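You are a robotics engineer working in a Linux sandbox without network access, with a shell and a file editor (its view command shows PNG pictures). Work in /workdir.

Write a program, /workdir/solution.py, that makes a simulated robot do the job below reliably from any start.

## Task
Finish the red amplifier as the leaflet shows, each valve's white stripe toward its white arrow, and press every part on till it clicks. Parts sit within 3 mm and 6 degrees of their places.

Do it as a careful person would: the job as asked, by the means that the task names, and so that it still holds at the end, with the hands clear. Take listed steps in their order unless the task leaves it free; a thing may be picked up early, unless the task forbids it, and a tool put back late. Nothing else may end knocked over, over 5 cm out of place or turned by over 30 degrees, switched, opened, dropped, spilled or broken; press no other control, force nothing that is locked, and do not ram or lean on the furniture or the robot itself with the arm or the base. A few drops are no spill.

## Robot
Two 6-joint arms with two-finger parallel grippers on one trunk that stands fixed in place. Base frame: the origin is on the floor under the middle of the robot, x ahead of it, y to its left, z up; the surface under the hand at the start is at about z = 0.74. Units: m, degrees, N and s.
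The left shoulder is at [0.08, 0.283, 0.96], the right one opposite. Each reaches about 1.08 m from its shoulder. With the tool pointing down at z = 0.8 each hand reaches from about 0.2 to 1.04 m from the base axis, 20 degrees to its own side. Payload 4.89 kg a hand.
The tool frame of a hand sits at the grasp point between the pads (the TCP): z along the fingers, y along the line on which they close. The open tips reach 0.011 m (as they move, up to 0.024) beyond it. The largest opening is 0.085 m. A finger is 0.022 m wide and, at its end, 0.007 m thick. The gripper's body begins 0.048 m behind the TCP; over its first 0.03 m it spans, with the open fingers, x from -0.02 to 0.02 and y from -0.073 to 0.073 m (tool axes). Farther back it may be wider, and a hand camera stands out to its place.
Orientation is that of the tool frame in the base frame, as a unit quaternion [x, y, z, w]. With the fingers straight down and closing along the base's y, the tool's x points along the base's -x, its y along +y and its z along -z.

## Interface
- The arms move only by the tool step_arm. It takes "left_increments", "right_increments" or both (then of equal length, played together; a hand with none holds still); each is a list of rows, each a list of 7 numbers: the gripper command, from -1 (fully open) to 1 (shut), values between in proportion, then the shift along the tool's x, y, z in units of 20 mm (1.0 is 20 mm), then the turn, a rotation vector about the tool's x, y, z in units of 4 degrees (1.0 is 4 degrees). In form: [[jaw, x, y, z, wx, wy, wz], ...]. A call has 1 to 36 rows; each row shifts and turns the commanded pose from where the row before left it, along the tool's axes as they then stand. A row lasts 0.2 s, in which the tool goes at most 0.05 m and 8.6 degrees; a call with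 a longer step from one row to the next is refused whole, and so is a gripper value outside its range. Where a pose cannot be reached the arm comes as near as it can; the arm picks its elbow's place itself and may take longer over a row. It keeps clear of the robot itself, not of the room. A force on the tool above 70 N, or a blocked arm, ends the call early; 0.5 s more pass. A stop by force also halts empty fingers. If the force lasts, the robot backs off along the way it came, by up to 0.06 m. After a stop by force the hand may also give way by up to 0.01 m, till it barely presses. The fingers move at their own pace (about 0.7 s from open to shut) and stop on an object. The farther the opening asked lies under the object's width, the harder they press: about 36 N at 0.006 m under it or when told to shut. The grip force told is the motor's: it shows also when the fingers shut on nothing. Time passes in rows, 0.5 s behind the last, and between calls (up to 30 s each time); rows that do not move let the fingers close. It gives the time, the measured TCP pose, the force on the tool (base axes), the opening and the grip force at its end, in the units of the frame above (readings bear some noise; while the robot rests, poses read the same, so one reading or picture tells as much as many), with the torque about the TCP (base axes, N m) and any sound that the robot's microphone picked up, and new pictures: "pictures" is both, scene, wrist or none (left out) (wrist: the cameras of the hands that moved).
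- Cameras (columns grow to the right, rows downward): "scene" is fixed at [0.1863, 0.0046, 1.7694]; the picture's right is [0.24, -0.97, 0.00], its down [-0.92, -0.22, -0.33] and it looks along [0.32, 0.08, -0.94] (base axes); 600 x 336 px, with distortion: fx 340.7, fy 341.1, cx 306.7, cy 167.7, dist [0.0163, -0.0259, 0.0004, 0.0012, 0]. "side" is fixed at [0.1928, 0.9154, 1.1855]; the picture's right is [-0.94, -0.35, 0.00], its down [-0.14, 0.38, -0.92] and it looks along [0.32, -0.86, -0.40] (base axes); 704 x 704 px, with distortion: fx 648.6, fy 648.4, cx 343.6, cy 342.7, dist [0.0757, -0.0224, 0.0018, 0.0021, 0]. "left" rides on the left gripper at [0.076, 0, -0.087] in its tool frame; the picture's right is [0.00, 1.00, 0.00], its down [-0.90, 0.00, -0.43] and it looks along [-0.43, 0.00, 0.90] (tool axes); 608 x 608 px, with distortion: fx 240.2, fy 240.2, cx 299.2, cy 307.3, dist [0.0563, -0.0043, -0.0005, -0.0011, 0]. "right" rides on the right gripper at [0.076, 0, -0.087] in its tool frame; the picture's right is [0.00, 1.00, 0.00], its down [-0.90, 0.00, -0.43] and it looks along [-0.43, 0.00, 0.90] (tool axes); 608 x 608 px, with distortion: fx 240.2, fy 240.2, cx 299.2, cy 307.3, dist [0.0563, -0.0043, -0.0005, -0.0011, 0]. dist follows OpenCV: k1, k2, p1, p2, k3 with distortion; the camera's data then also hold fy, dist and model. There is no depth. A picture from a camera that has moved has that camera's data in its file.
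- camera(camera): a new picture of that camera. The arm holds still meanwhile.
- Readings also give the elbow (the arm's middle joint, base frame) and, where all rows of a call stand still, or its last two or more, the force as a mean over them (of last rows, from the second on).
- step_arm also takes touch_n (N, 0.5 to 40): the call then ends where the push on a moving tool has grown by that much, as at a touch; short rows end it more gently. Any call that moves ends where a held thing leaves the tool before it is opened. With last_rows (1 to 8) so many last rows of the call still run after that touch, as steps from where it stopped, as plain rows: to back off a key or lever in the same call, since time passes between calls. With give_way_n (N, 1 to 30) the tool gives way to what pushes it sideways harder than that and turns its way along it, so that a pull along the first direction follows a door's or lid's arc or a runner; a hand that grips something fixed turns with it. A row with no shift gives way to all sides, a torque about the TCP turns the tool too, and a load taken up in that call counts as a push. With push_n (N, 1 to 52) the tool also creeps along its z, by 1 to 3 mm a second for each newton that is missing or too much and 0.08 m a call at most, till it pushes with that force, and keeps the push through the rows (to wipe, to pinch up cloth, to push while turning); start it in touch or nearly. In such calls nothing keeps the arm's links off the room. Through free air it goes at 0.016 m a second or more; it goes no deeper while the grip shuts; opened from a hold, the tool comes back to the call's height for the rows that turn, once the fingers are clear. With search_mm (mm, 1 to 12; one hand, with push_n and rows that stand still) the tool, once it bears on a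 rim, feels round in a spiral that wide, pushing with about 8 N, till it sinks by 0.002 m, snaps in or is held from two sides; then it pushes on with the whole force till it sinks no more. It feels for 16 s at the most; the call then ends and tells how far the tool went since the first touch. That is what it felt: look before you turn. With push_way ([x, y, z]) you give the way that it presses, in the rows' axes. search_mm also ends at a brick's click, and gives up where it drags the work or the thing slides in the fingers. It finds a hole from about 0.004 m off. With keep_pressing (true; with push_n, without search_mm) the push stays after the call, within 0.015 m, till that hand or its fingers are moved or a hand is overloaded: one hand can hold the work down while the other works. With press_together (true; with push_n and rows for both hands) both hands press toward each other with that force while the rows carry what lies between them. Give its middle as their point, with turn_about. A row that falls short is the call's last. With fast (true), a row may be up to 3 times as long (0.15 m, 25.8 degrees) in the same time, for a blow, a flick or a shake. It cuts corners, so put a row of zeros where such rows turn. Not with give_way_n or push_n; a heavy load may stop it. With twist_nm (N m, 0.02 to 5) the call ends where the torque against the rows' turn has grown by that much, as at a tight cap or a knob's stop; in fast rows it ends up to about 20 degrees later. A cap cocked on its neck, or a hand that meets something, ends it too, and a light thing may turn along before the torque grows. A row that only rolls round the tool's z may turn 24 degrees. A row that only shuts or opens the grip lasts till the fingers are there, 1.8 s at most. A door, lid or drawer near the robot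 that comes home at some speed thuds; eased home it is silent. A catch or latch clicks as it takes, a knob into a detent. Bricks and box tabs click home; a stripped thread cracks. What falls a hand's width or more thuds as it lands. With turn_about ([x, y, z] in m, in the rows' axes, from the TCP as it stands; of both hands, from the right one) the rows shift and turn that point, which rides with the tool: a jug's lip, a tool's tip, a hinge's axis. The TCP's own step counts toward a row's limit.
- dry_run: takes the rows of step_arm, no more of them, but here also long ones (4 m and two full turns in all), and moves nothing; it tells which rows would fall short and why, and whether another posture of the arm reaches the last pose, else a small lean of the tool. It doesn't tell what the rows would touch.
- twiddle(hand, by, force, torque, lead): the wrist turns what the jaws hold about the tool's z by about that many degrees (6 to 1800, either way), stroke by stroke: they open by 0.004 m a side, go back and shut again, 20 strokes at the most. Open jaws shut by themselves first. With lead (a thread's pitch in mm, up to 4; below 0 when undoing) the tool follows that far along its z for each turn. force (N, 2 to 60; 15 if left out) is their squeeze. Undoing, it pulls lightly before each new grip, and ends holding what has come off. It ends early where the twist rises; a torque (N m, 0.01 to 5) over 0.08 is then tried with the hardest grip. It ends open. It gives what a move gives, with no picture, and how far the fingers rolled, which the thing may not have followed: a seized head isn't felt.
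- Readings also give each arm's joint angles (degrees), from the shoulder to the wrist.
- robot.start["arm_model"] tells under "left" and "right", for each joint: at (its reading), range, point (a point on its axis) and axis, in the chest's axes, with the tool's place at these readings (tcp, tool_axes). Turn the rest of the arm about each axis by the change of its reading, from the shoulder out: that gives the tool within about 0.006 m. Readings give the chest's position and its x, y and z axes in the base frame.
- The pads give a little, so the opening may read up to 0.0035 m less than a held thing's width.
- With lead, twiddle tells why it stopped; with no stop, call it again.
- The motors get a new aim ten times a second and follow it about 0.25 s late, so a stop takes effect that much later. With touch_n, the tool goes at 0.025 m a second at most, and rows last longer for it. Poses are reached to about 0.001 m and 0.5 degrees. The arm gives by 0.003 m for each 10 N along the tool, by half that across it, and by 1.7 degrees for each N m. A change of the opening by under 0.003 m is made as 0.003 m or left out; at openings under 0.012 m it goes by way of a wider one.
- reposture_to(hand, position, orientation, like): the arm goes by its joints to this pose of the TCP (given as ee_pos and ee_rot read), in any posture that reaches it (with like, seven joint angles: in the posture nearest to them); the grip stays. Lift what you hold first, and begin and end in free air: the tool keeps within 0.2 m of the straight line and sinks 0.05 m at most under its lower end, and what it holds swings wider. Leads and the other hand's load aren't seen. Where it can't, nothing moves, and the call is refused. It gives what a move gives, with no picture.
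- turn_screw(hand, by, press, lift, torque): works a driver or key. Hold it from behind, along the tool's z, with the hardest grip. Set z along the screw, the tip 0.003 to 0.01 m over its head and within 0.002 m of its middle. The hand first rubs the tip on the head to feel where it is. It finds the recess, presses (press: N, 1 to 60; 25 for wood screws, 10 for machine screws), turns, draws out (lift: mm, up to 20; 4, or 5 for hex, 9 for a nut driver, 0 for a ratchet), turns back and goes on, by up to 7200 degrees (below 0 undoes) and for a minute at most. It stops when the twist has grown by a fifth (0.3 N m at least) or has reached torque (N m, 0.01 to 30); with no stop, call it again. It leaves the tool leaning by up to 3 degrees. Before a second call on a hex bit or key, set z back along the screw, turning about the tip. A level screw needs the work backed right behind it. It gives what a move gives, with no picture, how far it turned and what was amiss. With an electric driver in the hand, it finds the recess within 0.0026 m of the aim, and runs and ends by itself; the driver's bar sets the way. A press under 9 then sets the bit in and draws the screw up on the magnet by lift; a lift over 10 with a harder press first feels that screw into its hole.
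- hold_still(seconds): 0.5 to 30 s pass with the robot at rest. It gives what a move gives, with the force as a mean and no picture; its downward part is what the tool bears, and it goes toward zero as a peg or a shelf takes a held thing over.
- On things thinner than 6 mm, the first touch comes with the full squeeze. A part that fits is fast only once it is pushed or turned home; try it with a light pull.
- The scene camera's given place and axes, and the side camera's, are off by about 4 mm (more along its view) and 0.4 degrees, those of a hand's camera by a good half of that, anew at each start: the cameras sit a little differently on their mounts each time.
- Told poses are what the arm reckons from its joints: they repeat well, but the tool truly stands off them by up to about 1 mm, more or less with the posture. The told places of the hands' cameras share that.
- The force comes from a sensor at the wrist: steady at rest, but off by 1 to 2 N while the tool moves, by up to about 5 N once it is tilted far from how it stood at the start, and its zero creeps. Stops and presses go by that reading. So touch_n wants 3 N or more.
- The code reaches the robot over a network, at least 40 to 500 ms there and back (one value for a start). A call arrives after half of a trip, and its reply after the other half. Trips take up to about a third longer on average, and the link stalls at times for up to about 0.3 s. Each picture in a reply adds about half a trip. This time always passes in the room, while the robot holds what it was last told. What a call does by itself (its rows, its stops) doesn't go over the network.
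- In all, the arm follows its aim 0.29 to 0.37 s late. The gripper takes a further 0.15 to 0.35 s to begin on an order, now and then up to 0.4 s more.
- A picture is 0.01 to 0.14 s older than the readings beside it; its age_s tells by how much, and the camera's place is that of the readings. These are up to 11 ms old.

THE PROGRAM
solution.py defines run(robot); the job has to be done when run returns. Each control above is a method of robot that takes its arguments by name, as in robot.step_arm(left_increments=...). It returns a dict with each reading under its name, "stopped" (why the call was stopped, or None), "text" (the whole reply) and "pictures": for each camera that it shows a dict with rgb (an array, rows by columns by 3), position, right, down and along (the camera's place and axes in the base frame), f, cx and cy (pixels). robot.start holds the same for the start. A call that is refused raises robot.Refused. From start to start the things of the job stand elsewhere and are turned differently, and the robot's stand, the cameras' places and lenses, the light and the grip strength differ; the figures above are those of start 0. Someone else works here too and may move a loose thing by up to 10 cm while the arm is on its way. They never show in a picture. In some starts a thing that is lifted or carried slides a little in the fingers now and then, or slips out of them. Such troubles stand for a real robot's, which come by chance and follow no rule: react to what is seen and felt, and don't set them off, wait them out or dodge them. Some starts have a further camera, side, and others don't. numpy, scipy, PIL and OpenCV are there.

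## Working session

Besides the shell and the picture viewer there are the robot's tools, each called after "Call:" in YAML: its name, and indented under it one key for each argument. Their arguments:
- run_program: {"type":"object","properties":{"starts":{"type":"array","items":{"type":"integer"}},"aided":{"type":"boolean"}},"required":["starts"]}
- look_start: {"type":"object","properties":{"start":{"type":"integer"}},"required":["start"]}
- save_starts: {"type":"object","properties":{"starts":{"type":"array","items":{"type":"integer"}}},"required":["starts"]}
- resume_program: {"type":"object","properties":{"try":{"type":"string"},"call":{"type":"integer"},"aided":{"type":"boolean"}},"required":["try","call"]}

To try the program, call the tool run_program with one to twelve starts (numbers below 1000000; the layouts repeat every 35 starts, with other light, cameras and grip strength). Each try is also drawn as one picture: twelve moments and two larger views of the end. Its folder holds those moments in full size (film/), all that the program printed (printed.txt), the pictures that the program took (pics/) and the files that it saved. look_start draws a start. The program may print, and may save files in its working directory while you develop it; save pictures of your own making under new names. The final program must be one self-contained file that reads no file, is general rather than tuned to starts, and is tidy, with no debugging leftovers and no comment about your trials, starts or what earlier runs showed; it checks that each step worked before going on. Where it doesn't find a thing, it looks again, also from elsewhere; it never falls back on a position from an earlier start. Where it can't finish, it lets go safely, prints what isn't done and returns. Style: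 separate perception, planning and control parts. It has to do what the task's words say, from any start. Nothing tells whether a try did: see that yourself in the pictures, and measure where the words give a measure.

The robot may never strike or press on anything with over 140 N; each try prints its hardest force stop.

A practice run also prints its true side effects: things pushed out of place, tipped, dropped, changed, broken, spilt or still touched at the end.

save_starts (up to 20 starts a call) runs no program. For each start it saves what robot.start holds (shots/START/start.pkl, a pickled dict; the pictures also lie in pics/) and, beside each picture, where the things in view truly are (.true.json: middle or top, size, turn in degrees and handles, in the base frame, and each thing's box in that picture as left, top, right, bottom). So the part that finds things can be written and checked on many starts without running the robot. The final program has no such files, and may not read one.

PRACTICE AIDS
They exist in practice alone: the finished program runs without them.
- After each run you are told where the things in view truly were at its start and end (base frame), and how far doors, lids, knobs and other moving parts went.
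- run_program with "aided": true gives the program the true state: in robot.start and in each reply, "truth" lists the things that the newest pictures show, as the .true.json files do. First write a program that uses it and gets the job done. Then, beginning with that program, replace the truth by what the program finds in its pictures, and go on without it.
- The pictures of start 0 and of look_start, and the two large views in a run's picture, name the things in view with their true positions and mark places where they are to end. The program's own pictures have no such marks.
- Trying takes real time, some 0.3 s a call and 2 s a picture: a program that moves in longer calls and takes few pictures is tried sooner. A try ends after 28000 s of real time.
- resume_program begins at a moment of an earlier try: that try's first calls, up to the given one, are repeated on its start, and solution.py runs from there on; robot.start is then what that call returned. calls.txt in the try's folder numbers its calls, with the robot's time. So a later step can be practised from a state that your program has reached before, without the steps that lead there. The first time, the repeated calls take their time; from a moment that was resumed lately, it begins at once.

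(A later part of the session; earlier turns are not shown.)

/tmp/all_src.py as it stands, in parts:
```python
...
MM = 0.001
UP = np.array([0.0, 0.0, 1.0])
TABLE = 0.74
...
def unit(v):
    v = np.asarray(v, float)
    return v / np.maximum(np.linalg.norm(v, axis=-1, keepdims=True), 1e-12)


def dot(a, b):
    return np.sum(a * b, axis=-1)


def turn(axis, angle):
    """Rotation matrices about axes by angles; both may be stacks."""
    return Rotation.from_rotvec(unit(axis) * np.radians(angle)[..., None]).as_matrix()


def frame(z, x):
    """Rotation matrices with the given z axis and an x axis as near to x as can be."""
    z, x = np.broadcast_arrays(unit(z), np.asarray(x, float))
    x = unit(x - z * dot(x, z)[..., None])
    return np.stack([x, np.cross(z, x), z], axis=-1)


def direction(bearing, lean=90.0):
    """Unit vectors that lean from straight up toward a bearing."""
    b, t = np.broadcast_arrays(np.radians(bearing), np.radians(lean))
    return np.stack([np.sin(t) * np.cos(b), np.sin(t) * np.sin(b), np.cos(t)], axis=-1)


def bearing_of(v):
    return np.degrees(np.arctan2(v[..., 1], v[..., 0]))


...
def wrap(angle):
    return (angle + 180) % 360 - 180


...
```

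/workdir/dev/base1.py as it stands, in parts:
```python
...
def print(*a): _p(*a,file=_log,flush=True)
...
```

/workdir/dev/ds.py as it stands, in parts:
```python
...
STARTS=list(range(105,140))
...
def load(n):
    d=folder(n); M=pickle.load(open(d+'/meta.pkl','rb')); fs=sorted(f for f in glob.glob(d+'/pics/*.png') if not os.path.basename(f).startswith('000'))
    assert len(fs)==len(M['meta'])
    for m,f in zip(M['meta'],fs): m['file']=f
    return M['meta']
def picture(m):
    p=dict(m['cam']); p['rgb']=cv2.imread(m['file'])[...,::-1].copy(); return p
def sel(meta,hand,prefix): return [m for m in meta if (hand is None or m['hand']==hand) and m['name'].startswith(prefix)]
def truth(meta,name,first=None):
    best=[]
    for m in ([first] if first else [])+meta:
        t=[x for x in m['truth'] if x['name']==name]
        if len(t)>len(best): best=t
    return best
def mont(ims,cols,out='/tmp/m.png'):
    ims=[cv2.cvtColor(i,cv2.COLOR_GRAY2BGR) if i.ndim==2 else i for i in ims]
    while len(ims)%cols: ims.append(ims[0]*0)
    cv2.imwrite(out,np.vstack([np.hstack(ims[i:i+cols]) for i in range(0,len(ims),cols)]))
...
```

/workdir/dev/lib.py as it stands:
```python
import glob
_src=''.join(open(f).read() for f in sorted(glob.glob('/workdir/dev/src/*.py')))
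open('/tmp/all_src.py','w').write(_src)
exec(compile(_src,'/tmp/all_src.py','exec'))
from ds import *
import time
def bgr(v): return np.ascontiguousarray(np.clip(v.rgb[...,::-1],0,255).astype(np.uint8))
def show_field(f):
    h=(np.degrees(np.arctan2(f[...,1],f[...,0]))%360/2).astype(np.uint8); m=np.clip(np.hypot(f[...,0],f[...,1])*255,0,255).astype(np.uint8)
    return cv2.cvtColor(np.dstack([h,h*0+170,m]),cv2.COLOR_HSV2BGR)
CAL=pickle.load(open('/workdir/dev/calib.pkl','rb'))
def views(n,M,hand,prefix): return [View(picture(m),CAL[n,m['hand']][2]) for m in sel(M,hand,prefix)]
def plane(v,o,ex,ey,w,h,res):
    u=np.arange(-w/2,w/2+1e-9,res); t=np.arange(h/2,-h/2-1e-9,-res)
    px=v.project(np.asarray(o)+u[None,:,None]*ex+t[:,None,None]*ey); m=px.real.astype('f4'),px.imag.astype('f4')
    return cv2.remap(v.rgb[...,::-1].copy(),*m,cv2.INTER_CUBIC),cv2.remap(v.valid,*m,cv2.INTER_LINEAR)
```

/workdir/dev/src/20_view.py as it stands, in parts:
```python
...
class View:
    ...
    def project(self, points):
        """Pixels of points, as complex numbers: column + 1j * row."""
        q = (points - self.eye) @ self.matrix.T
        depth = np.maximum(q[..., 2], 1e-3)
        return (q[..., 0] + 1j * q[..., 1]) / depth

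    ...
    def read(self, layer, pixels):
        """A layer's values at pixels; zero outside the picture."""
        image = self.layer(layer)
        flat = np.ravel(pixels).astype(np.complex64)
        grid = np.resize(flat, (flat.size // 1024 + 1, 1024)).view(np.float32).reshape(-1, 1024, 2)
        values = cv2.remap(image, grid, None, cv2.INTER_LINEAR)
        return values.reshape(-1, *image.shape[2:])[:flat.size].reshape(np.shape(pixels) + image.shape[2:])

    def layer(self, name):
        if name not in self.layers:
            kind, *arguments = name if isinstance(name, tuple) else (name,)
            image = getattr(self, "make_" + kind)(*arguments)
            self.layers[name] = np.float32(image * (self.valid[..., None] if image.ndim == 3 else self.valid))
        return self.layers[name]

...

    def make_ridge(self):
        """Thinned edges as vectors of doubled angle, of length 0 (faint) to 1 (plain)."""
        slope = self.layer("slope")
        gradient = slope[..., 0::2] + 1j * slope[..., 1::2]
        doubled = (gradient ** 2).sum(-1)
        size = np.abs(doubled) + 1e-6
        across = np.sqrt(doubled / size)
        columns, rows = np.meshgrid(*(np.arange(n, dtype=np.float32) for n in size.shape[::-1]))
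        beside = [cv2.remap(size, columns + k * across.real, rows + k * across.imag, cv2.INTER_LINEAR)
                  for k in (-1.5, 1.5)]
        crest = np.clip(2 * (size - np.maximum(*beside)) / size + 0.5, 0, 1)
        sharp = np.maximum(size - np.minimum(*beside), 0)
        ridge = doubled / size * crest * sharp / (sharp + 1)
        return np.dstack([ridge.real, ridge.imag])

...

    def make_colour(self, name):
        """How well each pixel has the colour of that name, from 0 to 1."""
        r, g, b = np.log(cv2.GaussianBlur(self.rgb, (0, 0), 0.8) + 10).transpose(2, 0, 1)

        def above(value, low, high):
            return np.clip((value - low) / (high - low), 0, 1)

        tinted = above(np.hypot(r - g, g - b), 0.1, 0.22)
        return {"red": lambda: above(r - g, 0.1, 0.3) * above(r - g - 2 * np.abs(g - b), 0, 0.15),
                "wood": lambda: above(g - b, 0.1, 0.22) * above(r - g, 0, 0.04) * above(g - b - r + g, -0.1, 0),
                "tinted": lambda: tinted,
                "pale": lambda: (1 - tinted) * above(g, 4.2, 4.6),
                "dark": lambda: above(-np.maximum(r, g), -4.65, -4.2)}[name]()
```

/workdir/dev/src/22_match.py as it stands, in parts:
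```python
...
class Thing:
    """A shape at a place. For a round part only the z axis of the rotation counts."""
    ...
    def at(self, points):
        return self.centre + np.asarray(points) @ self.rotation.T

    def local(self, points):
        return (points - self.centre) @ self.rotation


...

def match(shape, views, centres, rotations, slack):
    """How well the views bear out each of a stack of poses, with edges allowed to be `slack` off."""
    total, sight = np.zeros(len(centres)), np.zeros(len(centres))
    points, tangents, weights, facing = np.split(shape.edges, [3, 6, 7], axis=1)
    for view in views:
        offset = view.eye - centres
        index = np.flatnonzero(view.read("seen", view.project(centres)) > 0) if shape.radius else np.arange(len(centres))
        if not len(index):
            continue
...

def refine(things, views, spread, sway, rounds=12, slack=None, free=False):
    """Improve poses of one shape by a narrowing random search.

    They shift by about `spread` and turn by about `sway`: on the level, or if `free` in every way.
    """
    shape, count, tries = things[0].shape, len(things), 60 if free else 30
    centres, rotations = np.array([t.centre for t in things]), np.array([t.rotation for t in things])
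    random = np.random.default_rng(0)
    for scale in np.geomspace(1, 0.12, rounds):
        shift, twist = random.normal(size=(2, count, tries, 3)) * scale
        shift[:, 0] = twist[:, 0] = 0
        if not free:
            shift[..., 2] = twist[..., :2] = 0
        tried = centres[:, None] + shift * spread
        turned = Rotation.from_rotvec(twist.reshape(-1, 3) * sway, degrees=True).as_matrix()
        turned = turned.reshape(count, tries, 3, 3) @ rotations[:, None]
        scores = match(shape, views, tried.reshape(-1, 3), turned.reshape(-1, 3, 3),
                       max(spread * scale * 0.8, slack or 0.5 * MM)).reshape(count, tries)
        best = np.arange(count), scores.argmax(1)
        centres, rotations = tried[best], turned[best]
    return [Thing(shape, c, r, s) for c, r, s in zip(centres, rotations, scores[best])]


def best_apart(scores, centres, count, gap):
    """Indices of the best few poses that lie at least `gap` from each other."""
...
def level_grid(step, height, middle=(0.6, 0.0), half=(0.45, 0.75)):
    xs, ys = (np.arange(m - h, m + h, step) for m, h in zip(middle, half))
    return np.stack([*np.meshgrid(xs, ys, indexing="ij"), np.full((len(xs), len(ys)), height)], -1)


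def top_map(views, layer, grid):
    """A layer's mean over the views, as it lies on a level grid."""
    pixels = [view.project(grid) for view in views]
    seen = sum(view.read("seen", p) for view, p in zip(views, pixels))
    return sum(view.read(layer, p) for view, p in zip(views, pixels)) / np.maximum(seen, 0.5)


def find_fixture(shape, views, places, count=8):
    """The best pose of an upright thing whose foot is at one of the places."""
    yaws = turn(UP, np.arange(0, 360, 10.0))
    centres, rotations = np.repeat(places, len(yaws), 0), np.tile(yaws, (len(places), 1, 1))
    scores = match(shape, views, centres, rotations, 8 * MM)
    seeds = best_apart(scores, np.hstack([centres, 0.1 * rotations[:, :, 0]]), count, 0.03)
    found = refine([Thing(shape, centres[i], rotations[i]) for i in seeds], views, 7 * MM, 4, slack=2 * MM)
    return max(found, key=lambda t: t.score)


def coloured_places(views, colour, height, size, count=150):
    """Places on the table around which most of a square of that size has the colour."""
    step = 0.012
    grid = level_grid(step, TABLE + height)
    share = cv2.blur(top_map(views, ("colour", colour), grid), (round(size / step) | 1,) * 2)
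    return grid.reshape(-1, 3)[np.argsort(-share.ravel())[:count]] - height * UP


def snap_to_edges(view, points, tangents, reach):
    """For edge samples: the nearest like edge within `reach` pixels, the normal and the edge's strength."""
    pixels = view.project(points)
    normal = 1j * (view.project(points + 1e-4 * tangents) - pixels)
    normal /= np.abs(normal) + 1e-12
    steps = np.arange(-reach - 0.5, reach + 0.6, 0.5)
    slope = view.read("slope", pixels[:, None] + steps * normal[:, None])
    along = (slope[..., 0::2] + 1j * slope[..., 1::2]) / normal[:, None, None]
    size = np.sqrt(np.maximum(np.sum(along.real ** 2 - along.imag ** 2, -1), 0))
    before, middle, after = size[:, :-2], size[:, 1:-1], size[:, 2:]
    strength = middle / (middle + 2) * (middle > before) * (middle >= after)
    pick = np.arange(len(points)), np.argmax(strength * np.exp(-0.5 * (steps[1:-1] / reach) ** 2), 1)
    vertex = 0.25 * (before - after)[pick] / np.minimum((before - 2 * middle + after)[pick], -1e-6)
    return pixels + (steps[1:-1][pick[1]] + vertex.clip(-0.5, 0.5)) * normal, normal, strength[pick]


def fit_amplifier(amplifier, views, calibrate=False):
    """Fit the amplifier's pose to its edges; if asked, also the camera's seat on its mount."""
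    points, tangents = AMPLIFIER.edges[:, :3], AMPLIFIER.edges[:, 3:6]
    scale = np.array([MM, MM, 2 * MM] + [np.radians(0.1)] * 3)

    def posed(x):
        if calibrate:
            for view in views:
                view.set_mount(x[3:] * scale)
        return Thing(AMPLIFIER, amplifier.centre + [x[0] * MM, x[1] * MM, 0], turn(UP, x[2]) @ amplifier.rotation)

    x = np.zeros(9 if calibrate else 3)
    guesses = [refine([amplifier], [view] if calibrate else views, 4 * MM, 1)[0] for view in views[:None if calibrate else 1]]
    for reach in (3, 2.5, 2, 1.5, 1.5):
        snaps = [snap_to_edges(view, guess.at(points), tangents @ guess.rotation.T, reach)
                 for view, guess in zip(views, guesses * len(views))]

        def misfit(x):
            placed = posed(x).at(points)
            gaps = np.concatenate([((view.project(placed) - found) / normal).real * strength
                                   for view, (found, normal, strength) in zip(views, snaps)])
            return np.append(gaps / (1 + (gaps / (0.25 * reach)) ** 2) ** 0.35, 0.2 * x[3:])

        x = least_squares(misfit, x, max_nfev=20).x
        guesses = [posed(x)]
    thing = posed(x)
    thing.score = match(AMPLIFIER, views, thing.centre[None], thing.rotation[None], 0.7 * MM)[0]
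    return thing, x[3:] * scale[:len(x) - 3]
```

View /tmp/m.png

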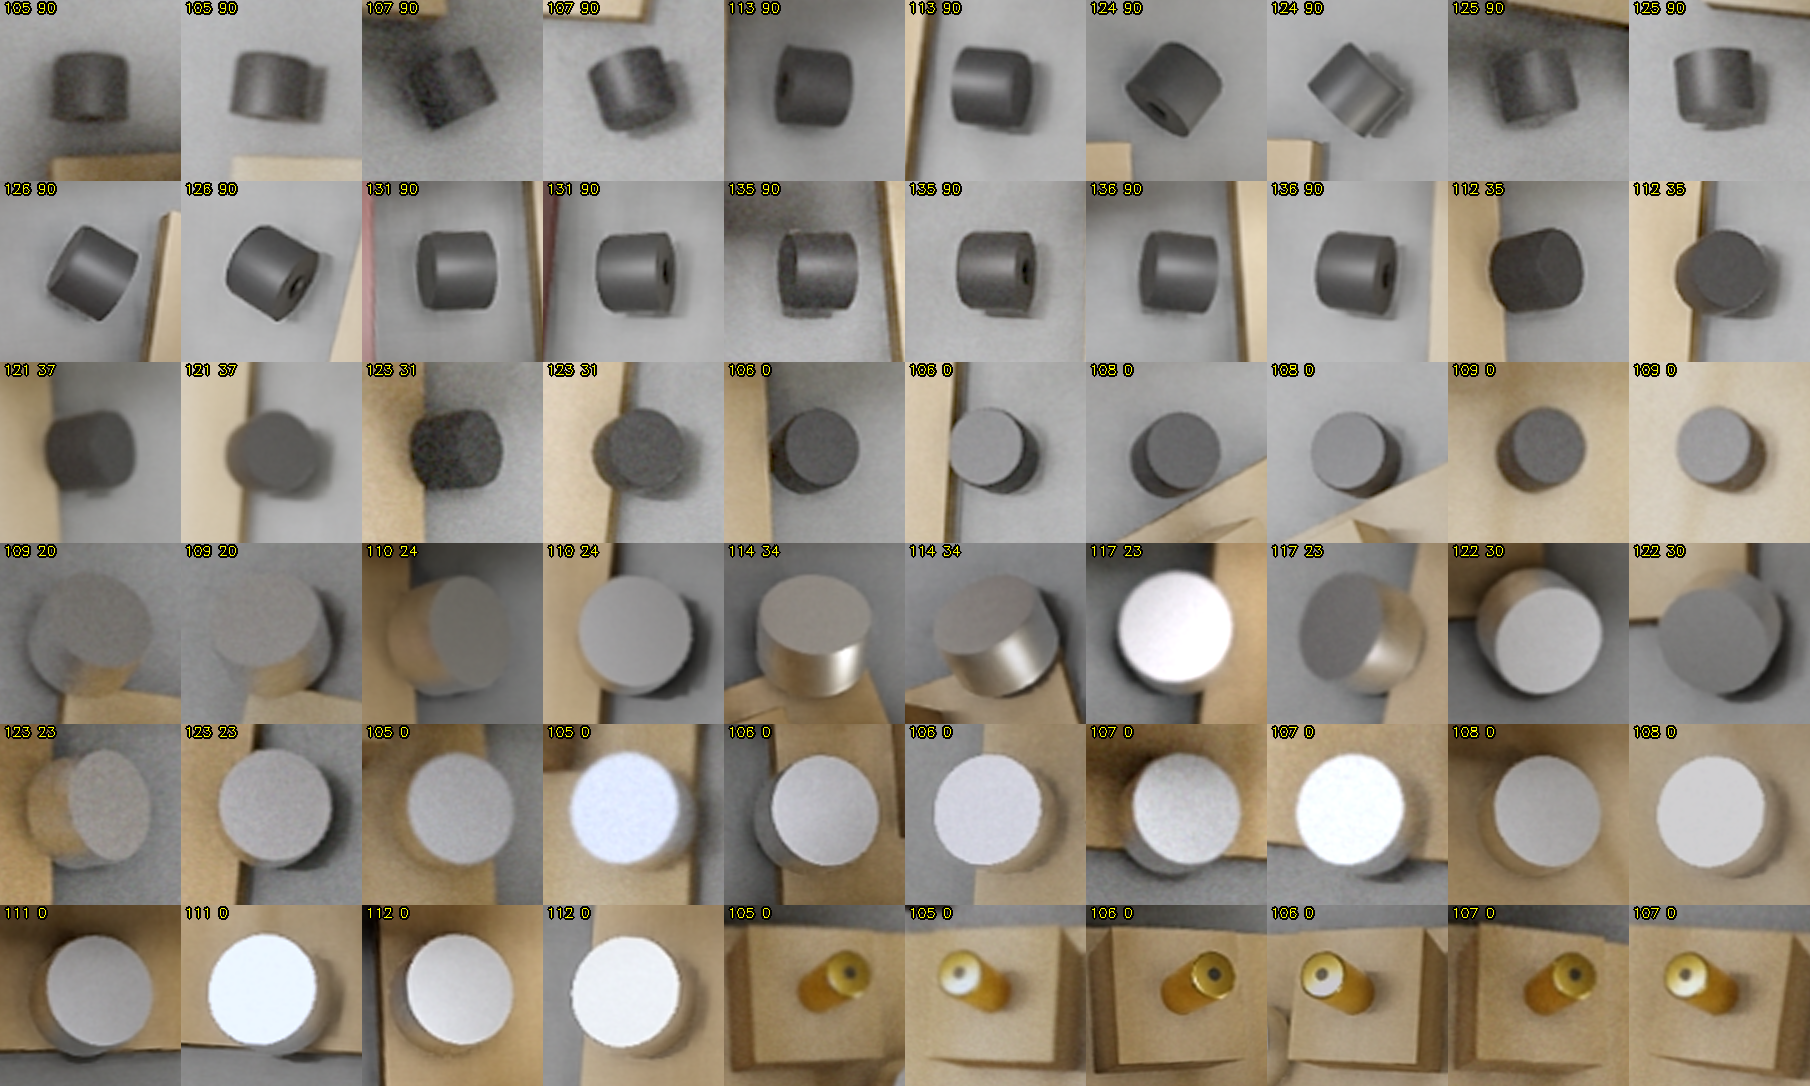

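```bash
cd /workdir/dev; cat > src/10_shapes.py <<'E'

# ---------------------------------------------------------------------------------------------
# Shapes of the things. Their figures are given in mm, in each thing's own frame.
# An edge sample is a row: point, tangent, weight, and the way it must face to be seen (or zero).
# ---------------------------------------------------------------------------------------------

def line(a, b, n, weight=1.0):
    a, b = np.array(a, float), np.array(b, float)
    return [[*(a + (b - a) * (i + 0.5) / n) * MM, *unit(b - a), weight, 0, 0, 0] for i in range(n)]


def polygon(corners, z, n, weight=1.0):
    return [s for a, b in zip(corners, [*corners[1:], corners[0]]) for s in line((*a, z), (*b, z), n, weight)]


def rectangle(x0, x1, y0, y1, z, n, weight=1.0):
    return polygon([(x0, y0), (x1, y0), (x1, y1), (x0, y1)], z, n, weight)


def arc(centre, radius, n, weight=1.0, span=(0, 360), facing=0):
    angles = span[0] + (np.arange(n) + 0.5) / n * (span[1] - span[0])
    return [[*(centre + radius * direction(a)) * MM, *direction(a + 90), weight, 0, 0, facing] for a in angles]


def spots(xs, ys, zs):
    return np.array(list(product(xs, ys, zs)), float) * MM


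@dataclass(eq=False)
class Shape:
    """What a thing looks like and what room it takes. A round part's z runs from its foot to its head."""
    name: str
    marks: dict                                  # edge samples for each kind of mark: edge, dark or bright line
    patches: list                                # (colour, weight, points that have this colour)
    boxes: list = field(default_factory=list)    # (x0, x1, y0, y1, z0, z1) of a fixture's solid blocks
    radius: float = 0.0
    length: float = 0.0

    def __post_init__(self):
        self.marks = {kind: np.array(samples, np.float32) for kind, samples in self.marks.items()}


DECK, RIM = 43, 55.5
SOCKET_X, SOCKET_Y, CONTROL_Y = (-64, 0, 64), 7, -51

AMPLIFIER = Shape(
    "amplifier",
    {"edge": rectangle(-105, 105, -90, 90, DECK, 20)
     + [s for x, y in product((-97, 97), (-82, 82)) for s in arc((x, y, 44.6), 2.5, 8)]
     + [s for x in SOCKET_X for s in polygon([(x, -10.3), (x - 4, -18.9), (x + 4, -18.9)], 43.3, 3)]
     + [s for x in SOCKET_X for s in arc((x, SOCKET_Y, RIM), 13.1, 16)]
     + [s for x in SOCKET_X[:2] for s in arc((x, CONTROL_Y, 45.8), 6.35, 6, span=(-30, 330))]
     + arc((64, CONTROL_Y, 45.7), 8.7, 16)},
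    [("red", 1.0, spots((-92, -32, 32, 92), (-62, -25, 25), (DECK,))),
     ("red", -0.5, spots((-60, -20, 20, 60), (60, 72), (88,)))],
    [(-105, 105, -90, 90, 0, DECK), (-78, 78, 48, 88, 0, 88), (-77, 77, -6, 20, 0, RIM), (-72, 72, -58, -44, 0, 57)])


def board(name, x, y, z, marks, boxes):
    around = np.vstack([spots((-x - 12, x + 12), (-70, 0, 70), (z,)), spots((-40, 0, 40), (-y - 12, y + 12), (z,))])
    return Shape(name, {"edge": rectangle(-x, x, -y, y, z, 16) + marks},
                 [("wood", 0.7, spots(np.linspace(8 - x, x - 8, 4), np.linspace(8 - y, y - 8, 5), (z,))),
                  ("wood", -0.7, around)], [(-x, x, -y, y, 0, z)] + boxes)


VALVE_BOARD = board("valve board", 70, 105, 14, [s for y in (-70, 0, 70) for s in arc((-35, y, 14), 7, 6)], [])
KNOB_BOARD = board("knob board", 60, 100, 10, rectangle(-20, 20, 50, 90, 42, 5), [(-20, 20, 50, 90, 0, 42)])
JACK_PLACE = np.array([0, 70, 39]) * MM

LEAFLET_LEAN = turn([1, 0, 0], 60)


def leaflet():
    """A card that leans back by 30 degrees. Its origin lies under its lowest middle picture."""
    edges = np.array(rectangle(-210, 210, 3, 305, 0, 16) + rectangle(96, 175.5, 14, 82, 0, 6))
    edges[:, :3], edges[:, 3:6] = edges[:, :3] @ LEAFLET_LEAN.T - [0, 0.02, 0], edges[:, 3:6] @ LEAFLET_LEAN.T
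    pictures = spots((-150, -125, -15, 10, 120, 145), (28, 115, 203), (0,))
    paper = spots((-195, -70, 75, 195), (28, 115, 203), (0,))
    return Shape("leaflet", {"edge": edges},
                 [("red", weight, p @ LEAFLET_LEAN.T - [0, 0.02, 0]) for weight, p in ((1, pictures), (-1, paper))],
                 [(-210, 210, z * 0.577 - 21, 175, 0, z + 19) for z in range(0, 265, 19)])


LEAFLET = leaflet()


# A round part is drawn as seen from its +x side.

def flanks(radius, z0, z1, n, weight=1.0, taper=0.0):
    return [s for side in (-1, 1) for s in line((0, side * radius, z0), (0, side * (radius - taper), z1), n, weight)]


def band(radius, z, n, weight=1.0):
    return arc((0, 0, z), radius, n, weight, (-75, 75))


def end_face(radius, z, n, weight=1.0):
    return band(radius, z, n, weight) + arc((0, 0, z), radius, n, weight, (90, 270), np.sign(z))


def valve(name, length):
    h = length / 2
    return Shape(name, {
        "edge": flanks(10.5, 8 - h, h - 8, 12) + flanks(10.3, h - 7, h, 4, 1.3, 7) + band(10.3, h - 7.5, 6, 0.7)
        + arc((0, 0, h - 7.5), 10.3, 6, 1, (90, 270), 1) + flanks(6.3, 19 - h, h - 16, 4)
        + flanks(5.8, 1 - h, 17 - h, 4),
        "bright": band(9.3, 18 - h, 6, 1.3) + band(9.3, h - 15, 6, 1.3)},
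        [("dark", 0.2, spots((0,), (-3, 3), np.linspace(21 - h, h - 17, 4))),
         ("dark", 0.1, spots((0,), (-3, 3), (h - 5,))), ("wood", -0.2, spots((0,), (0,), np.linspace(18 - h, h - 5, 4)))],
        radius=10.5 * MM, length=length * MM)


def shield(name, length):
    h = length / 2
    return Shape(name, {
        "edge": flanks(16, -h, h, 12) + end_face(16, h, 8) + end_face(16, -h, 8) + arc((0, 0, h), 5.5, 6, 0.7, facing=1),
        "dark": band(16, 12.5 - h, 6) + band(16, h - 6.2, 6, 0.7) + band(16, h - 9.3, 6, 0.7)},
        [("pale", 0.2, spots((15,), (-4, 4), np.linspace(4 - h, h - 4, 4)))], radius=16 * MM, length=length * MM)


def knob(name, radius, colour):
    return Shape(name, {"edge": flanks(radius, -9, 9, 6) + end_face(radius, 9, 12) + end_face(radius, -9, 10, 0.6)
                        + arc((0, 0, -9), 4, 8, 0.6, facing=-1)},
                 [(colour, 0.25, spots((-4, 4), (-6, 6), (7,)))], radius=radius * MM, length=18 * MM)


SHORT_VALVE, TALL_VALVE = valve("short valve", 49), valve("tall valve", 71)
SHORT_SHIELD, TALL_SHIELD = shield("short shield", 50), shield("tall shield", 72)
VOLUME_KNOB, TONE_KNOB = knob("volume knob", 17, "pale"), knob("tone knob", 12, "dark")
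JACK = Shape("jack adapter", {"edge": flanks(6.3, 4, 27, 6) + end_face(6.3, 27, 10) + arc((0, 0, 27), 1.8, 6, 0.5, facing=1)},
             [("tinted", 0.2, spots((0,), (-3, 3), (8, 16)))], radius=6.3 * MM, length=54 * MM)
VALVES, SHIELDS, KNOBS = (SHORT_VALVE, TALL_VALVE), (SHORT_SHIELD, TALL_SHIELD), (VOLUME_KNOB, TONE_KNOB)
KIT = [SHORT_VALVE, TALL_VALVE, TALL_VALVE, SHORT_SHIELD, TALL_SHIELD, TALL_SHIELD, VOLUME_KNOB, TONE_KNOB, JACK]

E
python3 - <<'E'
s=open('src/20_view.py').read()
a=s.index('    def make_ridge'); b=s.index('    def make_colour')
s=s[:a]+'''    def make_edge(self):
        """Thinned edges as vectors of doubled angle, of length 0 (faint) to 1 (plain)."""
        slope = self.layer("slope")
        doubled = ((slope[..., 0::2] + 1j * slope[..., 1::2]) ** 2).sum(-1)
        size = np.abs(doubled) + 1e-6
        across = np.sqrt(doubled / size)
        columns, rows = np.meshgrid(*(np.arange(n, dtype=np.float32) for n in size.shape[::-1]))
        beside = [cv2.remap(size, columns + k * across.real, rows + k * across.imag, cv2.INTER_LINEAR)
                  for k in (-1.5, 1.5)]
        crest = np.clip(2 * (size - np.maximum(*beside)) / size + 0.5, 0, 1)
        sharp = np.maximum(size - np.minimum(*beside), 0)
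        edge = doubled / size * crest * sharp / (sharp + 1)
        return np.dstack([edge.real, edge.imag])

    def make_dark(self, sign=1):
        """Thin dark lines, in the same form as the edges."""
        dx, dy = sign * self.layer("slope")[..., :2].transpose(2, 0, 1)
        xx, yy, xy = (cv2.Scharr(d, -1, *order) / 32 for d, order in ((dx, (1, 0)), (dy, (0, 1)), (dx, (0, 1))))
        doubled = xx - yy + 2j * xy
        depth = np.maximum(np.minimum(np.abs(doubled), xx + yy) - 0.5 * np.hypot(dx, dy), 0) ** 2
        lines = doubled / (np.abs(doubled) + 1e-6) * depth / (depth + 0.5)
        return np.dstack([lines.real, lines.imag])

    def make_bright(self):
        return self.make_dark(-1)

    def make_blurred(self, kind, blur):
        marks = cv2.GaussianBlur(self.layer(kind), (0, 0), blur) * np.hypot(1, 1.5 * blur)
        return marks / np.maximum(np.linalg.norm(marks, axis=-1, keepdims=True), 1)

    def make_busy(self):
        return cv2.GaussianBlur(np.linalg.norm(self.layer(("blurred", "edge", 1.0)), axis=-1) ** 2, (0, 0), 2)

'''+s[b:]
s=s.replace('above(-np.maximum(r, g), -4.65, -4.2)','above(-np.maximum(r, g), -4.9, -4.3)')
open('src/20_view.py','w').write(s)

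s=open('src/22_match.py').read()
a=s.index('def match('); b=s.index('def refine(')
s=s[:a]+'''def match(shape, views, centres, rotations, slack, stride=1):
    """How well the views bear out each of a stack of poses, with marks allowed to be `slack` off."""
    total, sight = np.zeros(len(centres)), np.zeros(len(centres))
    for view in views:
        index = np.flatnonzero(view.read("seen", view.project(centres)) + (not shape.radius))
        for chunk in np.array_split(index, len(index) // 4000 + 1) if len(index) else []:
            score, trust = match_view(shape, view, centres[chunk], rotations[chunk], slack, stride)
            total[chunk] += trust * score
            sight[chunk] += trust
    return total / (sight + 0.3)


def match_view(shape, view, centres, rotations, slack, stride):
    """Scores of poses in one view, and the trust that this view deserves for each."""
    offset = view.eye - centres
    distance = np.linalg.norm(offset, axis=1)
    axes = frame(rotations[:, :, 2], offset + 1e-6) if shape.radius else rotations
    matrix, origin = np.float32(view.matrix @ axes), np.float32(-offset @ view.matrix.T)
    eye = np.float32(np.einsum("ni,nij->nj", offset, axes))
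    blur = BLURS[np.argmin(np.abs(np.log(BLURS * np.median(distance) / (slack * view.lens[0, 0]))))]

    def pixels_of(points):
        x, y, z = (matrix[:, k] @ np.float32(points.T) + origin[:, k, None] for k in range(3))
        return (x + 1j * y) / np.maximum(z, 1e-3)

    agreed = seen = whole = 0
    for kind, samples in shape.marks.items():
        points, tangents, weights, facing = np.split(samples[stride // 2::stride], [3, 6, 7], axis=1)
        pixels = pixels_of(points)
        x, y, z = (matrix[:, k] @ tangents.T for k in range(3))
        along = (x + 1j * y - pixels * z) ** 2
        marks = view.read(("blurred", kind, blur), pixels)
        foreshortening = np.sqrt(np.maximum(1 - (np.float32(unit(eye)) @ tangents.T) ** 2, 0))
        shown = weights.T * foreshortening * (eye @ facing.T >= dot(points, facing))
        agreed -= dot(shown, (marks[..., 0] * along.real + marks[..., 1] * along.imag) / (np.abs(along) + 1e-9))
        seen += dot(shown, view.read("seen", pixels))
        whole += shown.sum(1)
    score, seen = agreed / whole, seen / whole
    for colour, weight, patch in shape.patches:
        score += weight * view.read(("colour", colour), pixels_of(patch)).mean(1)
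    return score / np.maximum(seen, 0.1), seen ** 2 / distance


'''+s[b:]
s=s.replace("points, tangents = AMPLIFIER.edges[:, :3], AMPLIFIER.edges[:, 3:6]",'points, tangents = np.split(AMPLIFIER.marks["edge"][:, :6], 2, axis=1)')
s=s.replace("scores = match(shape, views, centres, rotations, 8 * MM)","scores = match(shape, views, centres, rotations, 8 * MM, 3)")
a=s.index('def coloured_places'); b=s.index('def snap_to_edges')
s=s[:a]+'''def coloured_places(views, colour, height, size, count, taken=()):
    """Free places on the table around which much of a square of that size has the colour."""
    step = 0.012
    grid = level_grid(step, TABLE + height)
    share = top_map(views, ("colour", colour), grid) * (1 - top_map(views, ("colour", "dark"), grid) * (colour == "wood"))
    share = share * (clearance(grid - height * UP, taken) > 0.02)
    share = cv2.blur(share, (round(size / step) | 1,) * 2)
    return grid.reshape(-1, 3)[np.argsort(-share.ravel())[:count]] - height * UP


'''+s[b:]
s=s.replace('''

BLURS =''','''
    def distance(self, points):
        """Signed distance of points from the thing's solid body."""
        p = self.local(points)
        if self.shape.radius:
            return box_distance(np.stack([np.hypot(p[..., 0], p[..., 1]) - self.shape.radius,
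                                          np.abs(p[..., 2]) - self.shape.length / 2], -1))
        boxes = np.reshape(self.shape.boxes, (-1, 3, 2)) * MM
        return np.min([box_distance(np.maximum(box[:, 0] - p, p - box[:, 1])) for box in boxes], axis=0)


def box_distance(excess):
    return np.linalg.norm(np.maximum(excess, 0), axis=-1) + np.minimum(excess.max(-1), 0)


def clearance(points, things):
    return np.min([np.full(np.shape(points)[:-1], 1.0)] + [thing.distance(points) for thing in things], axis=0)


BLURS =''')
open('src/22_match.py','w').write(s)
E
cat > t8.py <<'E'
from lib import *
out={}
def err(t,T,off=0):
    R=turn(UP,T['yaw']); c=np.array(T['centre'])+R[:,1]*off
    return np.linalg.norm((t.centre-c)[:2])*1000,wrap(bearing_of(t.rotation[:,0])-T['yaw'])
for n in STARTS:
    M=load(n); t=time.time(); hv=views(n,M,None,'high'); m0=sel(M,None,'high1')[0]
    a=find_fixture(AMPLIFIER,hv,coloured_places(hv,'red',0.043,0.17,30))
    l=find_fixture(LEAFLET,hv,coloured_places(hv,'red',0.035,0.05,150,[a]))
    P=coloured_places(hv,'wood',0.012,0.13,250,[a])
    vb=find_fixture(VALVE_BOARD,hv,P); kb=find_fixture(KNOB_BOARD,hv,coloured_places(hv,'wood',0.012,0.11,250,[a,vb]))
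    print(n,*['| %.2f %4.1f %6.1f'%(x.score,*err(x,truth(M,k,m0)[0],o)) for x,k,o in((a,'headphone amplifier',0),(l,'amplifier leaflet',-0.0765),(vb,'valve board',0),(kb,'knob board',0))],'t=%.1f'%(time.time()-t))
E
python3 t8.py
```

```text
105 | 1.45  0.7    0.1 | 1.19  0.9    0.0 | 1.03  0.4   -0.1 | 1.14 802.3   89.9 t=3.1
106 | 1.31  1.4    0.1 | 1.30  1.7   -0.3 | 1.05  1.7    0.0 | 1.21  0.4    0.1 t=2.6
107 | 1.53  1.0   -0.6 | 1.36  1.3    0.2 | 1.05  0.8   -0.2 | 1.22  0.8    0.6 t=2.4
108 | 1.50  1.3   -0.1 | 0.94  1.9   -0.3 | 0.87  0.7   -0.2 | 1.27  1.1   -0.4 t=2.1
109 | 1.33  1.3   -0.0 | 0.97  2.0    0.3 | 0.62 436.2  170.2 | 0.88 783.7   99.4 t=2.4
110 | 1.44  0.2    0.3 | 1.14  1.0   -0.4 | 0.84  0.5   -0.3 | 1.16  0.5   -0.4 t=2.3
111 | 1.09  0.4    0.4 | 1.36  1.3   -0.2 | 1.04  0.5   -0.1 | 1.24  1.0   -0.3 t=2.2
112 | 1.41  1.5    0.2 | 1.43  0.8   -0.5 | 1.14  0.8    0.3 | 1.23  0.7   -0.4 t=2.2
113 | 1.45  1.7    0.0 | 1.52  0.8   -0.4 | 0.99  1.4    0.6 | 1.17  1.1    0.1 t=2.2
114 | 1.38  1.3    0.1 | 1.41  1.3    0.1 | 1.02  1.1    0.0 | 1.20  0.6   -0.2 t=2.2
115 | 1.49  0.4   -0.6 | 1.44  1.0    0.1 | 0.84  0.6   -0.1 | 1.17  0.6   -0.4 t=2.2
116 | 1.36  1.1   -0.3 | 1.34  0.7   -0.2 | 0.88  1.3    0.3 | 1.21  0.5   -0.1 t=2.2
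117 | 1.49  1.4    0.1 | 1.26  2.2    0.1 | 1.08  1.2   -0.0 | 1.21  0.9   -0.1 t=2.4
118 | 1.18  1.2    0.1 | 0.90  2.2   -0.9 | 0.55 444.0 -165.4 | 0.41 720.0  134.1 t=2.2
119 | 1.41  1.4   -0.5 | 1.29  1.2   -0.2 | 1.22  1.2   -0.0 | 1.24  0.7   -0.5 t=2.1
120 | 1.41  0.2   -0.4 | 0.99  2.1   -0.1 | 1.05  0.7   -0.1 | 1.25  0.3   -0.3 t=2.6
121 | 1.40  0.7    0.3 | 1.08  1.4   -0.6 | 1.02  0.5    0.0 | 1.07  0.8    0.2 t=2.1
122 | 1.38  0.9    0.4 | 1.12  1.2   -0.3 | 0.63 440.1 -174.5 | 0.82 798.0   85.9 t=2.6
123 | 1.52  0.9   -0.1 | 1.25  1.2    0.2 | 1.12  0.5    0.0 | 1.22  1.0    0.2 t=2.2
124 | 1.44  0.2    0.2 | 1.22  0.6   -0.7 | 1.12  0.7    0.0 | 1.24  0.4   -0.2 t=2.2
125 | 1.46  0.2    0.3 | 1.06  0.3    0.1 | 0.82  0.8    0.1 | 1.09  0.4   -0.5 t=3.0
126 | 1.38  0.4    0.4 | 1.22  0.2   -0.4 | 1.13  0.2    0.2 | 1.25  1.2    0.5 t=2.2
127 | 1.35  0.8   -0.4 | 1.36  0.2   -0.4 | 1.07  1.0    0.3 | 1.22  1.1    0.4 t=2.5
128 | 1.43  0.9   -0.4 | 1.21  2.0    0.1 | 0.96  0.5   -0.1 | 1.18  0.6    0.1 t=2.7
129 | 1.48  0.6    0.1 | 1.17  0.8   -0.1 | 0.63 448.5  179.8 | 0.74 800.8  -90.0 t=2.4
130 | 1.25  1.9    0.3 | 1.06  1.4    0.1 | 0.87  1.8   -0.2 | 1.23  1.1    0.0 t=2.2
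131 | 1.40  1.4    0.5 | 1.30  0.7    0.5 | 0.89  1.5   -0.4 | 1.13  1.3    0.1 t=3.2
132 | 1.37  0.8    0.3 | 1.10  0.8   -0.6 | 0.92  1.6   -0.2 | 1.10  1.0   -0.4 t=3.2
133 | 1.46  1.0    0.3 | 1.37  1.2   -0.2 | 1.08  1.0    0.1 | 1.19  0.5    0.0 t=3.2
134 | 1.34  0.6   -0.2 | 1.22  1.0    0.3 | 0.65 441.5 -170.7 | 0.76 792.9   81.0 t=2.6
135 | 1.43  0.6    0.1 | 1.12  0.8    0.0 | 0.94  0.8   -0.4 | 1.25  0.5    0.5 t=2.3
136 | 1.40  1.0   -0.3 | 1.24  0.7    0.2 | 0.99  0.8   -0.0 | 1.21  1.3    0.2 t=2.4
137 | 1.51  0.9    0.3 | 1.22  0.4    0.2 | 1.18  1.4    0.3 | 1.28  1.6    0.5 t=2.4
138 | 1.51  0.9   -0.3 | 1.23  1.3    0.0 | 1.00  0.5    0.2 | 1.15  1.4  179.4 t=2.0
139 | 1.29  1.5    0.0 | 1.43  0.6   -0.1 | 1.05  1.7    0.2 | 1.21  1.4   -0.1 t=2.4
```

```bash
cd /workdir/dev; python3 - <<'E'
s=open('src/22_match.py').read()
a=s.index('def find_fixture'); b=s.index('def snap_to_edges')
s=s[:a]+'''def find_fixture(shape, views, colour, height, size, known=()):
    """The best pose of an upright thing, sought around the free squares that have most of its colour."""
    step = 0.012
    grid = level_grid(step, TABLE)
    share = top_map(views, ("colour", colour), grid + height * UP) * (clearance(grid, known) > 0.02)
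    share *= 1 - top_map(views, ("colour", "dark"), grid + height * UP) * (colour == "wood")
    share, grid = cv2.blur(share, (round(size / step) | 1,) * 2).ravel(), grid.reshape(-1, 3)
    peaks = grid[best_apart(share, grid, 6 if known else 2, size)]
    places = grid[np.linalg.norm(grid[:, None] - peaks, axis=-1).min(1) < 0.045]
    yaws = turn(UP, np.arange(0, 360, 10.0))
    centres, rotations = np.repeat(places, len(yaws), 0), np.tile(yaws, (len(places), 1, 1))

    def remoteness(points):    # the kit stands around the amplifier
        return np.maximum(np.linalg.norm(points - known[0].centre, axis=-1) - 0.36, 0) * 3 if known else 0

    scores = match(shape, views, centres, rotations, 8 * MM, 3) - remoteness(centres)
    seeds = best_apart(scores, np.hstack([centres, 0.1 * rotations[:, :, 0]]), 10, 0.03)
    found = refine([Thing(shape, centres[i], rotations[i]) for i in seeds], views, 7 * MM, 4, slack=2 * MM)
    return max(found, key=lambda thing: thing.score - remoteness(thing.centre))


'''+s[b:]
open('src/22_match.py','w').write(s)
E
cat > src/24_parts.py <<'E'

def resting_height(shape, centres, axes, boards):
    """How high the centres of round parts lie when they are lowered onto the table and the boards."""
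    h, r = shape.length / 2, shape.radius
    skin = [[*(r * direction(a))[:2], z] for a in (0, 45, -45, 90, -90, 180) for z in np.linspace(-h, h, 5)]
    offsets = np.array(skin) @ frame(axes, -UP + [1e-3, 2e-3, 0]).transpose(0, 2, 1)
    floor = np.full(offsets.shape[:2], TABLE)
    for thing in boards:
        _, x, _, y, _, top = np.array(thing.shape.boxes[0]) * MM
        p = np.abs(thing.local(centres[:, None] + offsets))
        floor[(p[..., 0] < x) & (p[..., 1] < y)] = TABLE + top
    return np.max(floor - offsets[..., 2], axis=1)


def part_candidates(shape, views, places, boards):
    """Likely poses of a round part whose middle lies over one of the places."""
    bearings = np.arange(0, 180, 12.0 if shape.length > 0.03 else 22.5)
    stances = [direction(bearings), UP[None]]
    if shape in KNOBS:
        stances.append(direction(np.arange(0, 360, 45.0), 28))
    found = []
    for axes in stances:
        centres, rotations = np.repeat(places, len(axes), 0), np.tile(frame(axes, [0.6, 0.7, 0.3]), (len(places), 1, 1))
        centres[:, 2] = resting_height(shape, centres, rotations[:, :, 2], boards)
        if shape in VALVES and len(axes) == 1:    # on a board it stands in a hole
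            centres[:, 2] -= 7 * MM * (centres[:, 2] > TABLE + shape.length / 2 + MM)
        scores = match(shape, views, centres, rotations, 2.5 * MM, 3 if len(axes) > 1 else 1)
        seeds = best_apart(scores, np.hstack([centres, 0.03 * rotations[:, :, 2]]), 12 if len(axes) > 8 else 5, 0.014)
        seeds = [Thing(shape, centres[i], rotations[i]) for i in seeds]
        if len(axes) == len(bearings) and axes is stances[0]:
            seeds += [flipped(seed) for seed in seeds]
        found += refine(seeds, views, 2.5 * MM, 5, rounds=6, slack=1.2 * MM)
    found.sort(key=lambda part: -part.score)
    return polish(found[:10], views)


def flipped(part):
    return replace(part, rotation=part.rotation * [1, -1, -1])


def polish(parts, views):
    return refine(parts, views, 2 * MM, 5 if parts[0].shape.length > 0.03 else 9, slack=0.7 * MM, free=True)


def overlap(a, b):
    """Whether two round parts would have to share room."""
    core = a.at(np.linspace(-1, 1, 7)[:, None] * UP * max(a.shape.length / 2 - a.shape.radius * 0.7, 0))
    return b.distance(core).min() < 0.5 * a.shape.radius


def choose_parts(candidates, wanted):
    """The best set of candidates, at most one for each wanted shape, of which no two overlap."""
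    candidates = sorted(candidates, key=lambda part: -part.score)
    clash = [[a is b or overlap(a, b) or overlap(b, a) for b in candidates] for a in candidates]
    beams = [(0.0, ())]
    for shape in wanted:
        beams += [(total + part.score * (part.shape.length + 0.2), chosen + (i,)) for total, chosen in beams
                  for i, part in enumerate(candidates) if part.shape is shape and not any(clash[i][j] for j in chosen)]
        beams = sorted({(round(total, 9), tuple(sorted(chosen))) for total, chosen in beams}, reverse=True)[:300]
    return [candidates[i] for i in beams[0][1]]


def busy_places(views, middle, half, solid):
    """Places near `middle` where the views show edges and no solid thing stands."""
    grid = level_grid(4 * MM, TABLE + 0.02, middle[:2], (half, half))
    busy = cv2.blur(np.maximum(top_map(views, "busy", grid), top_map(views, "busy", grid + 0.02 * UP)), (7, 7))
    busy *= (clearance(grid, solid) > 6 * MM) & (np.linalg.norm((grid - middle)[..., :2], axis=-1) < half)
    return grid, busy

E
cat > t8.py <<'E'
from lib import *
out={}
def err(t,T,off=0):
    R=turn(UP,T['yaw']); c=np.array(T['centre'])+R[:,1]*off
    return np.linalg.norm((t.centre-c)[:2])*1000,wrap(bearing_of(t.rotation[:,0])-T['yaw'])
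for n in STARTS:
    M=load(n); t=time.time(); hv=views(n,M,None,'high'); m0=sel(M,None,'high1')[0]
    a=find_fixture(AMPLIFIER,hv,'red',0.043,0.17)
    l=find_fixture(LEAFLET,hv,'red',0.035,0.05,[a])
    kb=find_fixture(KNOB_BOARD,hv,'wood',0.012,0.11,[a]); vb=find_fixture(VALVE_BOARD,hv,'wood',0.012,0.13,[a,kb]); 
    E=[(x.score,*err(x,truth(M,k,m0)[0],o)) for x,k,o in((a,'headphone amplifier',0),(l,'amplifier leaflet',-0.0765),(vb,'valve board',0),(kb,'knob board',0))]
    if any(e[1]>3 or e[0]<0.8 for e in E) or abs(E[3][2])>3: print(n,*['| %.2f %4.1f %6.1f'%e for e in E],'t=%.1f'%(time.time()-t))
    out[n]=[(x.centre,x.rotation) for x in(a,l,vb,kb)]
pickle.dump(out,open('fix.pkl','wb'))
E
python3 t8.py
cat >> lib.py <<'E'
def fixtures(n): return [Thing(s,*p) for s,p in zip((AMPLIFIER,LEAFLET,VALVE_BOARD,KNOB_BOARD),pickle.load(open('/workdir/dev/fix.pkl','rb'))[n])]
TN={'short valve':SHORT_VALVE,'tall valve':TALL_VALVE,'short valve shield':SHORT_SHIELD,'tall valve shield':TALL_SHIELD,'volume knob':VOLUME_KNOB,'tone knob':TONE_KNOB,'jack adapter':JACK}
def draw(im,v,t,col=(0,255,0),k=1):
    R=frame(t.axis,v.eye-t.centre+1e-6) if t.shape.radius else t.rotation
    for kind,s in t.shape.marks.items():
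        e=(v.eye-t.centre)@R; s=s[s[:,7:]@e>=dot(s[:,:3],s[:,7:])]
        for p in v.project(t.centre+s[:,:3]@R.T): cv2.circle(im,(int(p.real*k*16+(k-1)*8),int(p.imag*k*16+(k-1)*8)),12,col if kind=='edge' else (255,0,255),-1,cv2.LINE_AA,4)
E
cat > t9.py <<'E'
from lib import *
ims=[]
for n in(107,110,118,134):
    M=load(n); a,l,vb,kb=fixtures(n); vs=views(n,M,'left','high')+views(n,M,'left','mid')
    g,b=busy_places(vs,vb.centre,0.28,[a,l]); ims.append(cv2.resize(np.clip(b*500,0,255).astype('u1'),None,fx=3,fy=3,interpolation=0))
    T=[t for k in list(TN)[:4] for t in truth(M,k)]
    print([round(float(b.ravel()[np.linalg.norm(g.reshape(-1,3)[:,:2]-t['centre'][:2],axis=1).argmin()]),2) for t in T],[(b>x).sum() for x in(0.05,0.1,0.15)])
mont(ims,4)
E
python3 t9.py
```

```text
109 | 1.32  1.7   -0.0 | 0.97  1.8    0.3 | 0.73  1.6   -0.1 | 1.17  1.4    0.2 t=2.2
118 | 1.18  1.2    0.1 | 0.90  2.5   -1.0 | 0.41 292.8  -82.4 | 1.05  1.4    0.5 t=2.1
129 | 1.48  0.7    0.0 | 1.17  0.9   -0.0 | 0.52 322.2   89.9 | 1.21  0.3   -0.3 t=2.6
138 | 1.51  0.9   -0.3 | 1.23  1.6   -0.0 | 1.01  0.7   -0.1 | 1.16  1.4  179.4 t=2.7
[0.23, 0.24, 0.26, 0.23, 0.26, 0.25] [np.int64(5805), np.int64(4262), np.int64(2680)]
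[0.22, 0.24, 0.29, 0.22, 0.21, 0.15] [np.int64(6513), np.int64(4573), np.int64(2756)]
[0.0, 0.22, 0.0, 0.0, 0.17, 0.28] [np.int64(12796), np.int64(9574), np.int64(5403)]
[0.23, 0.27, 0.26, 0.26, 0.23, 0.18] [np.int64(5099), np.int64(3446), np.int64(2160)]
```

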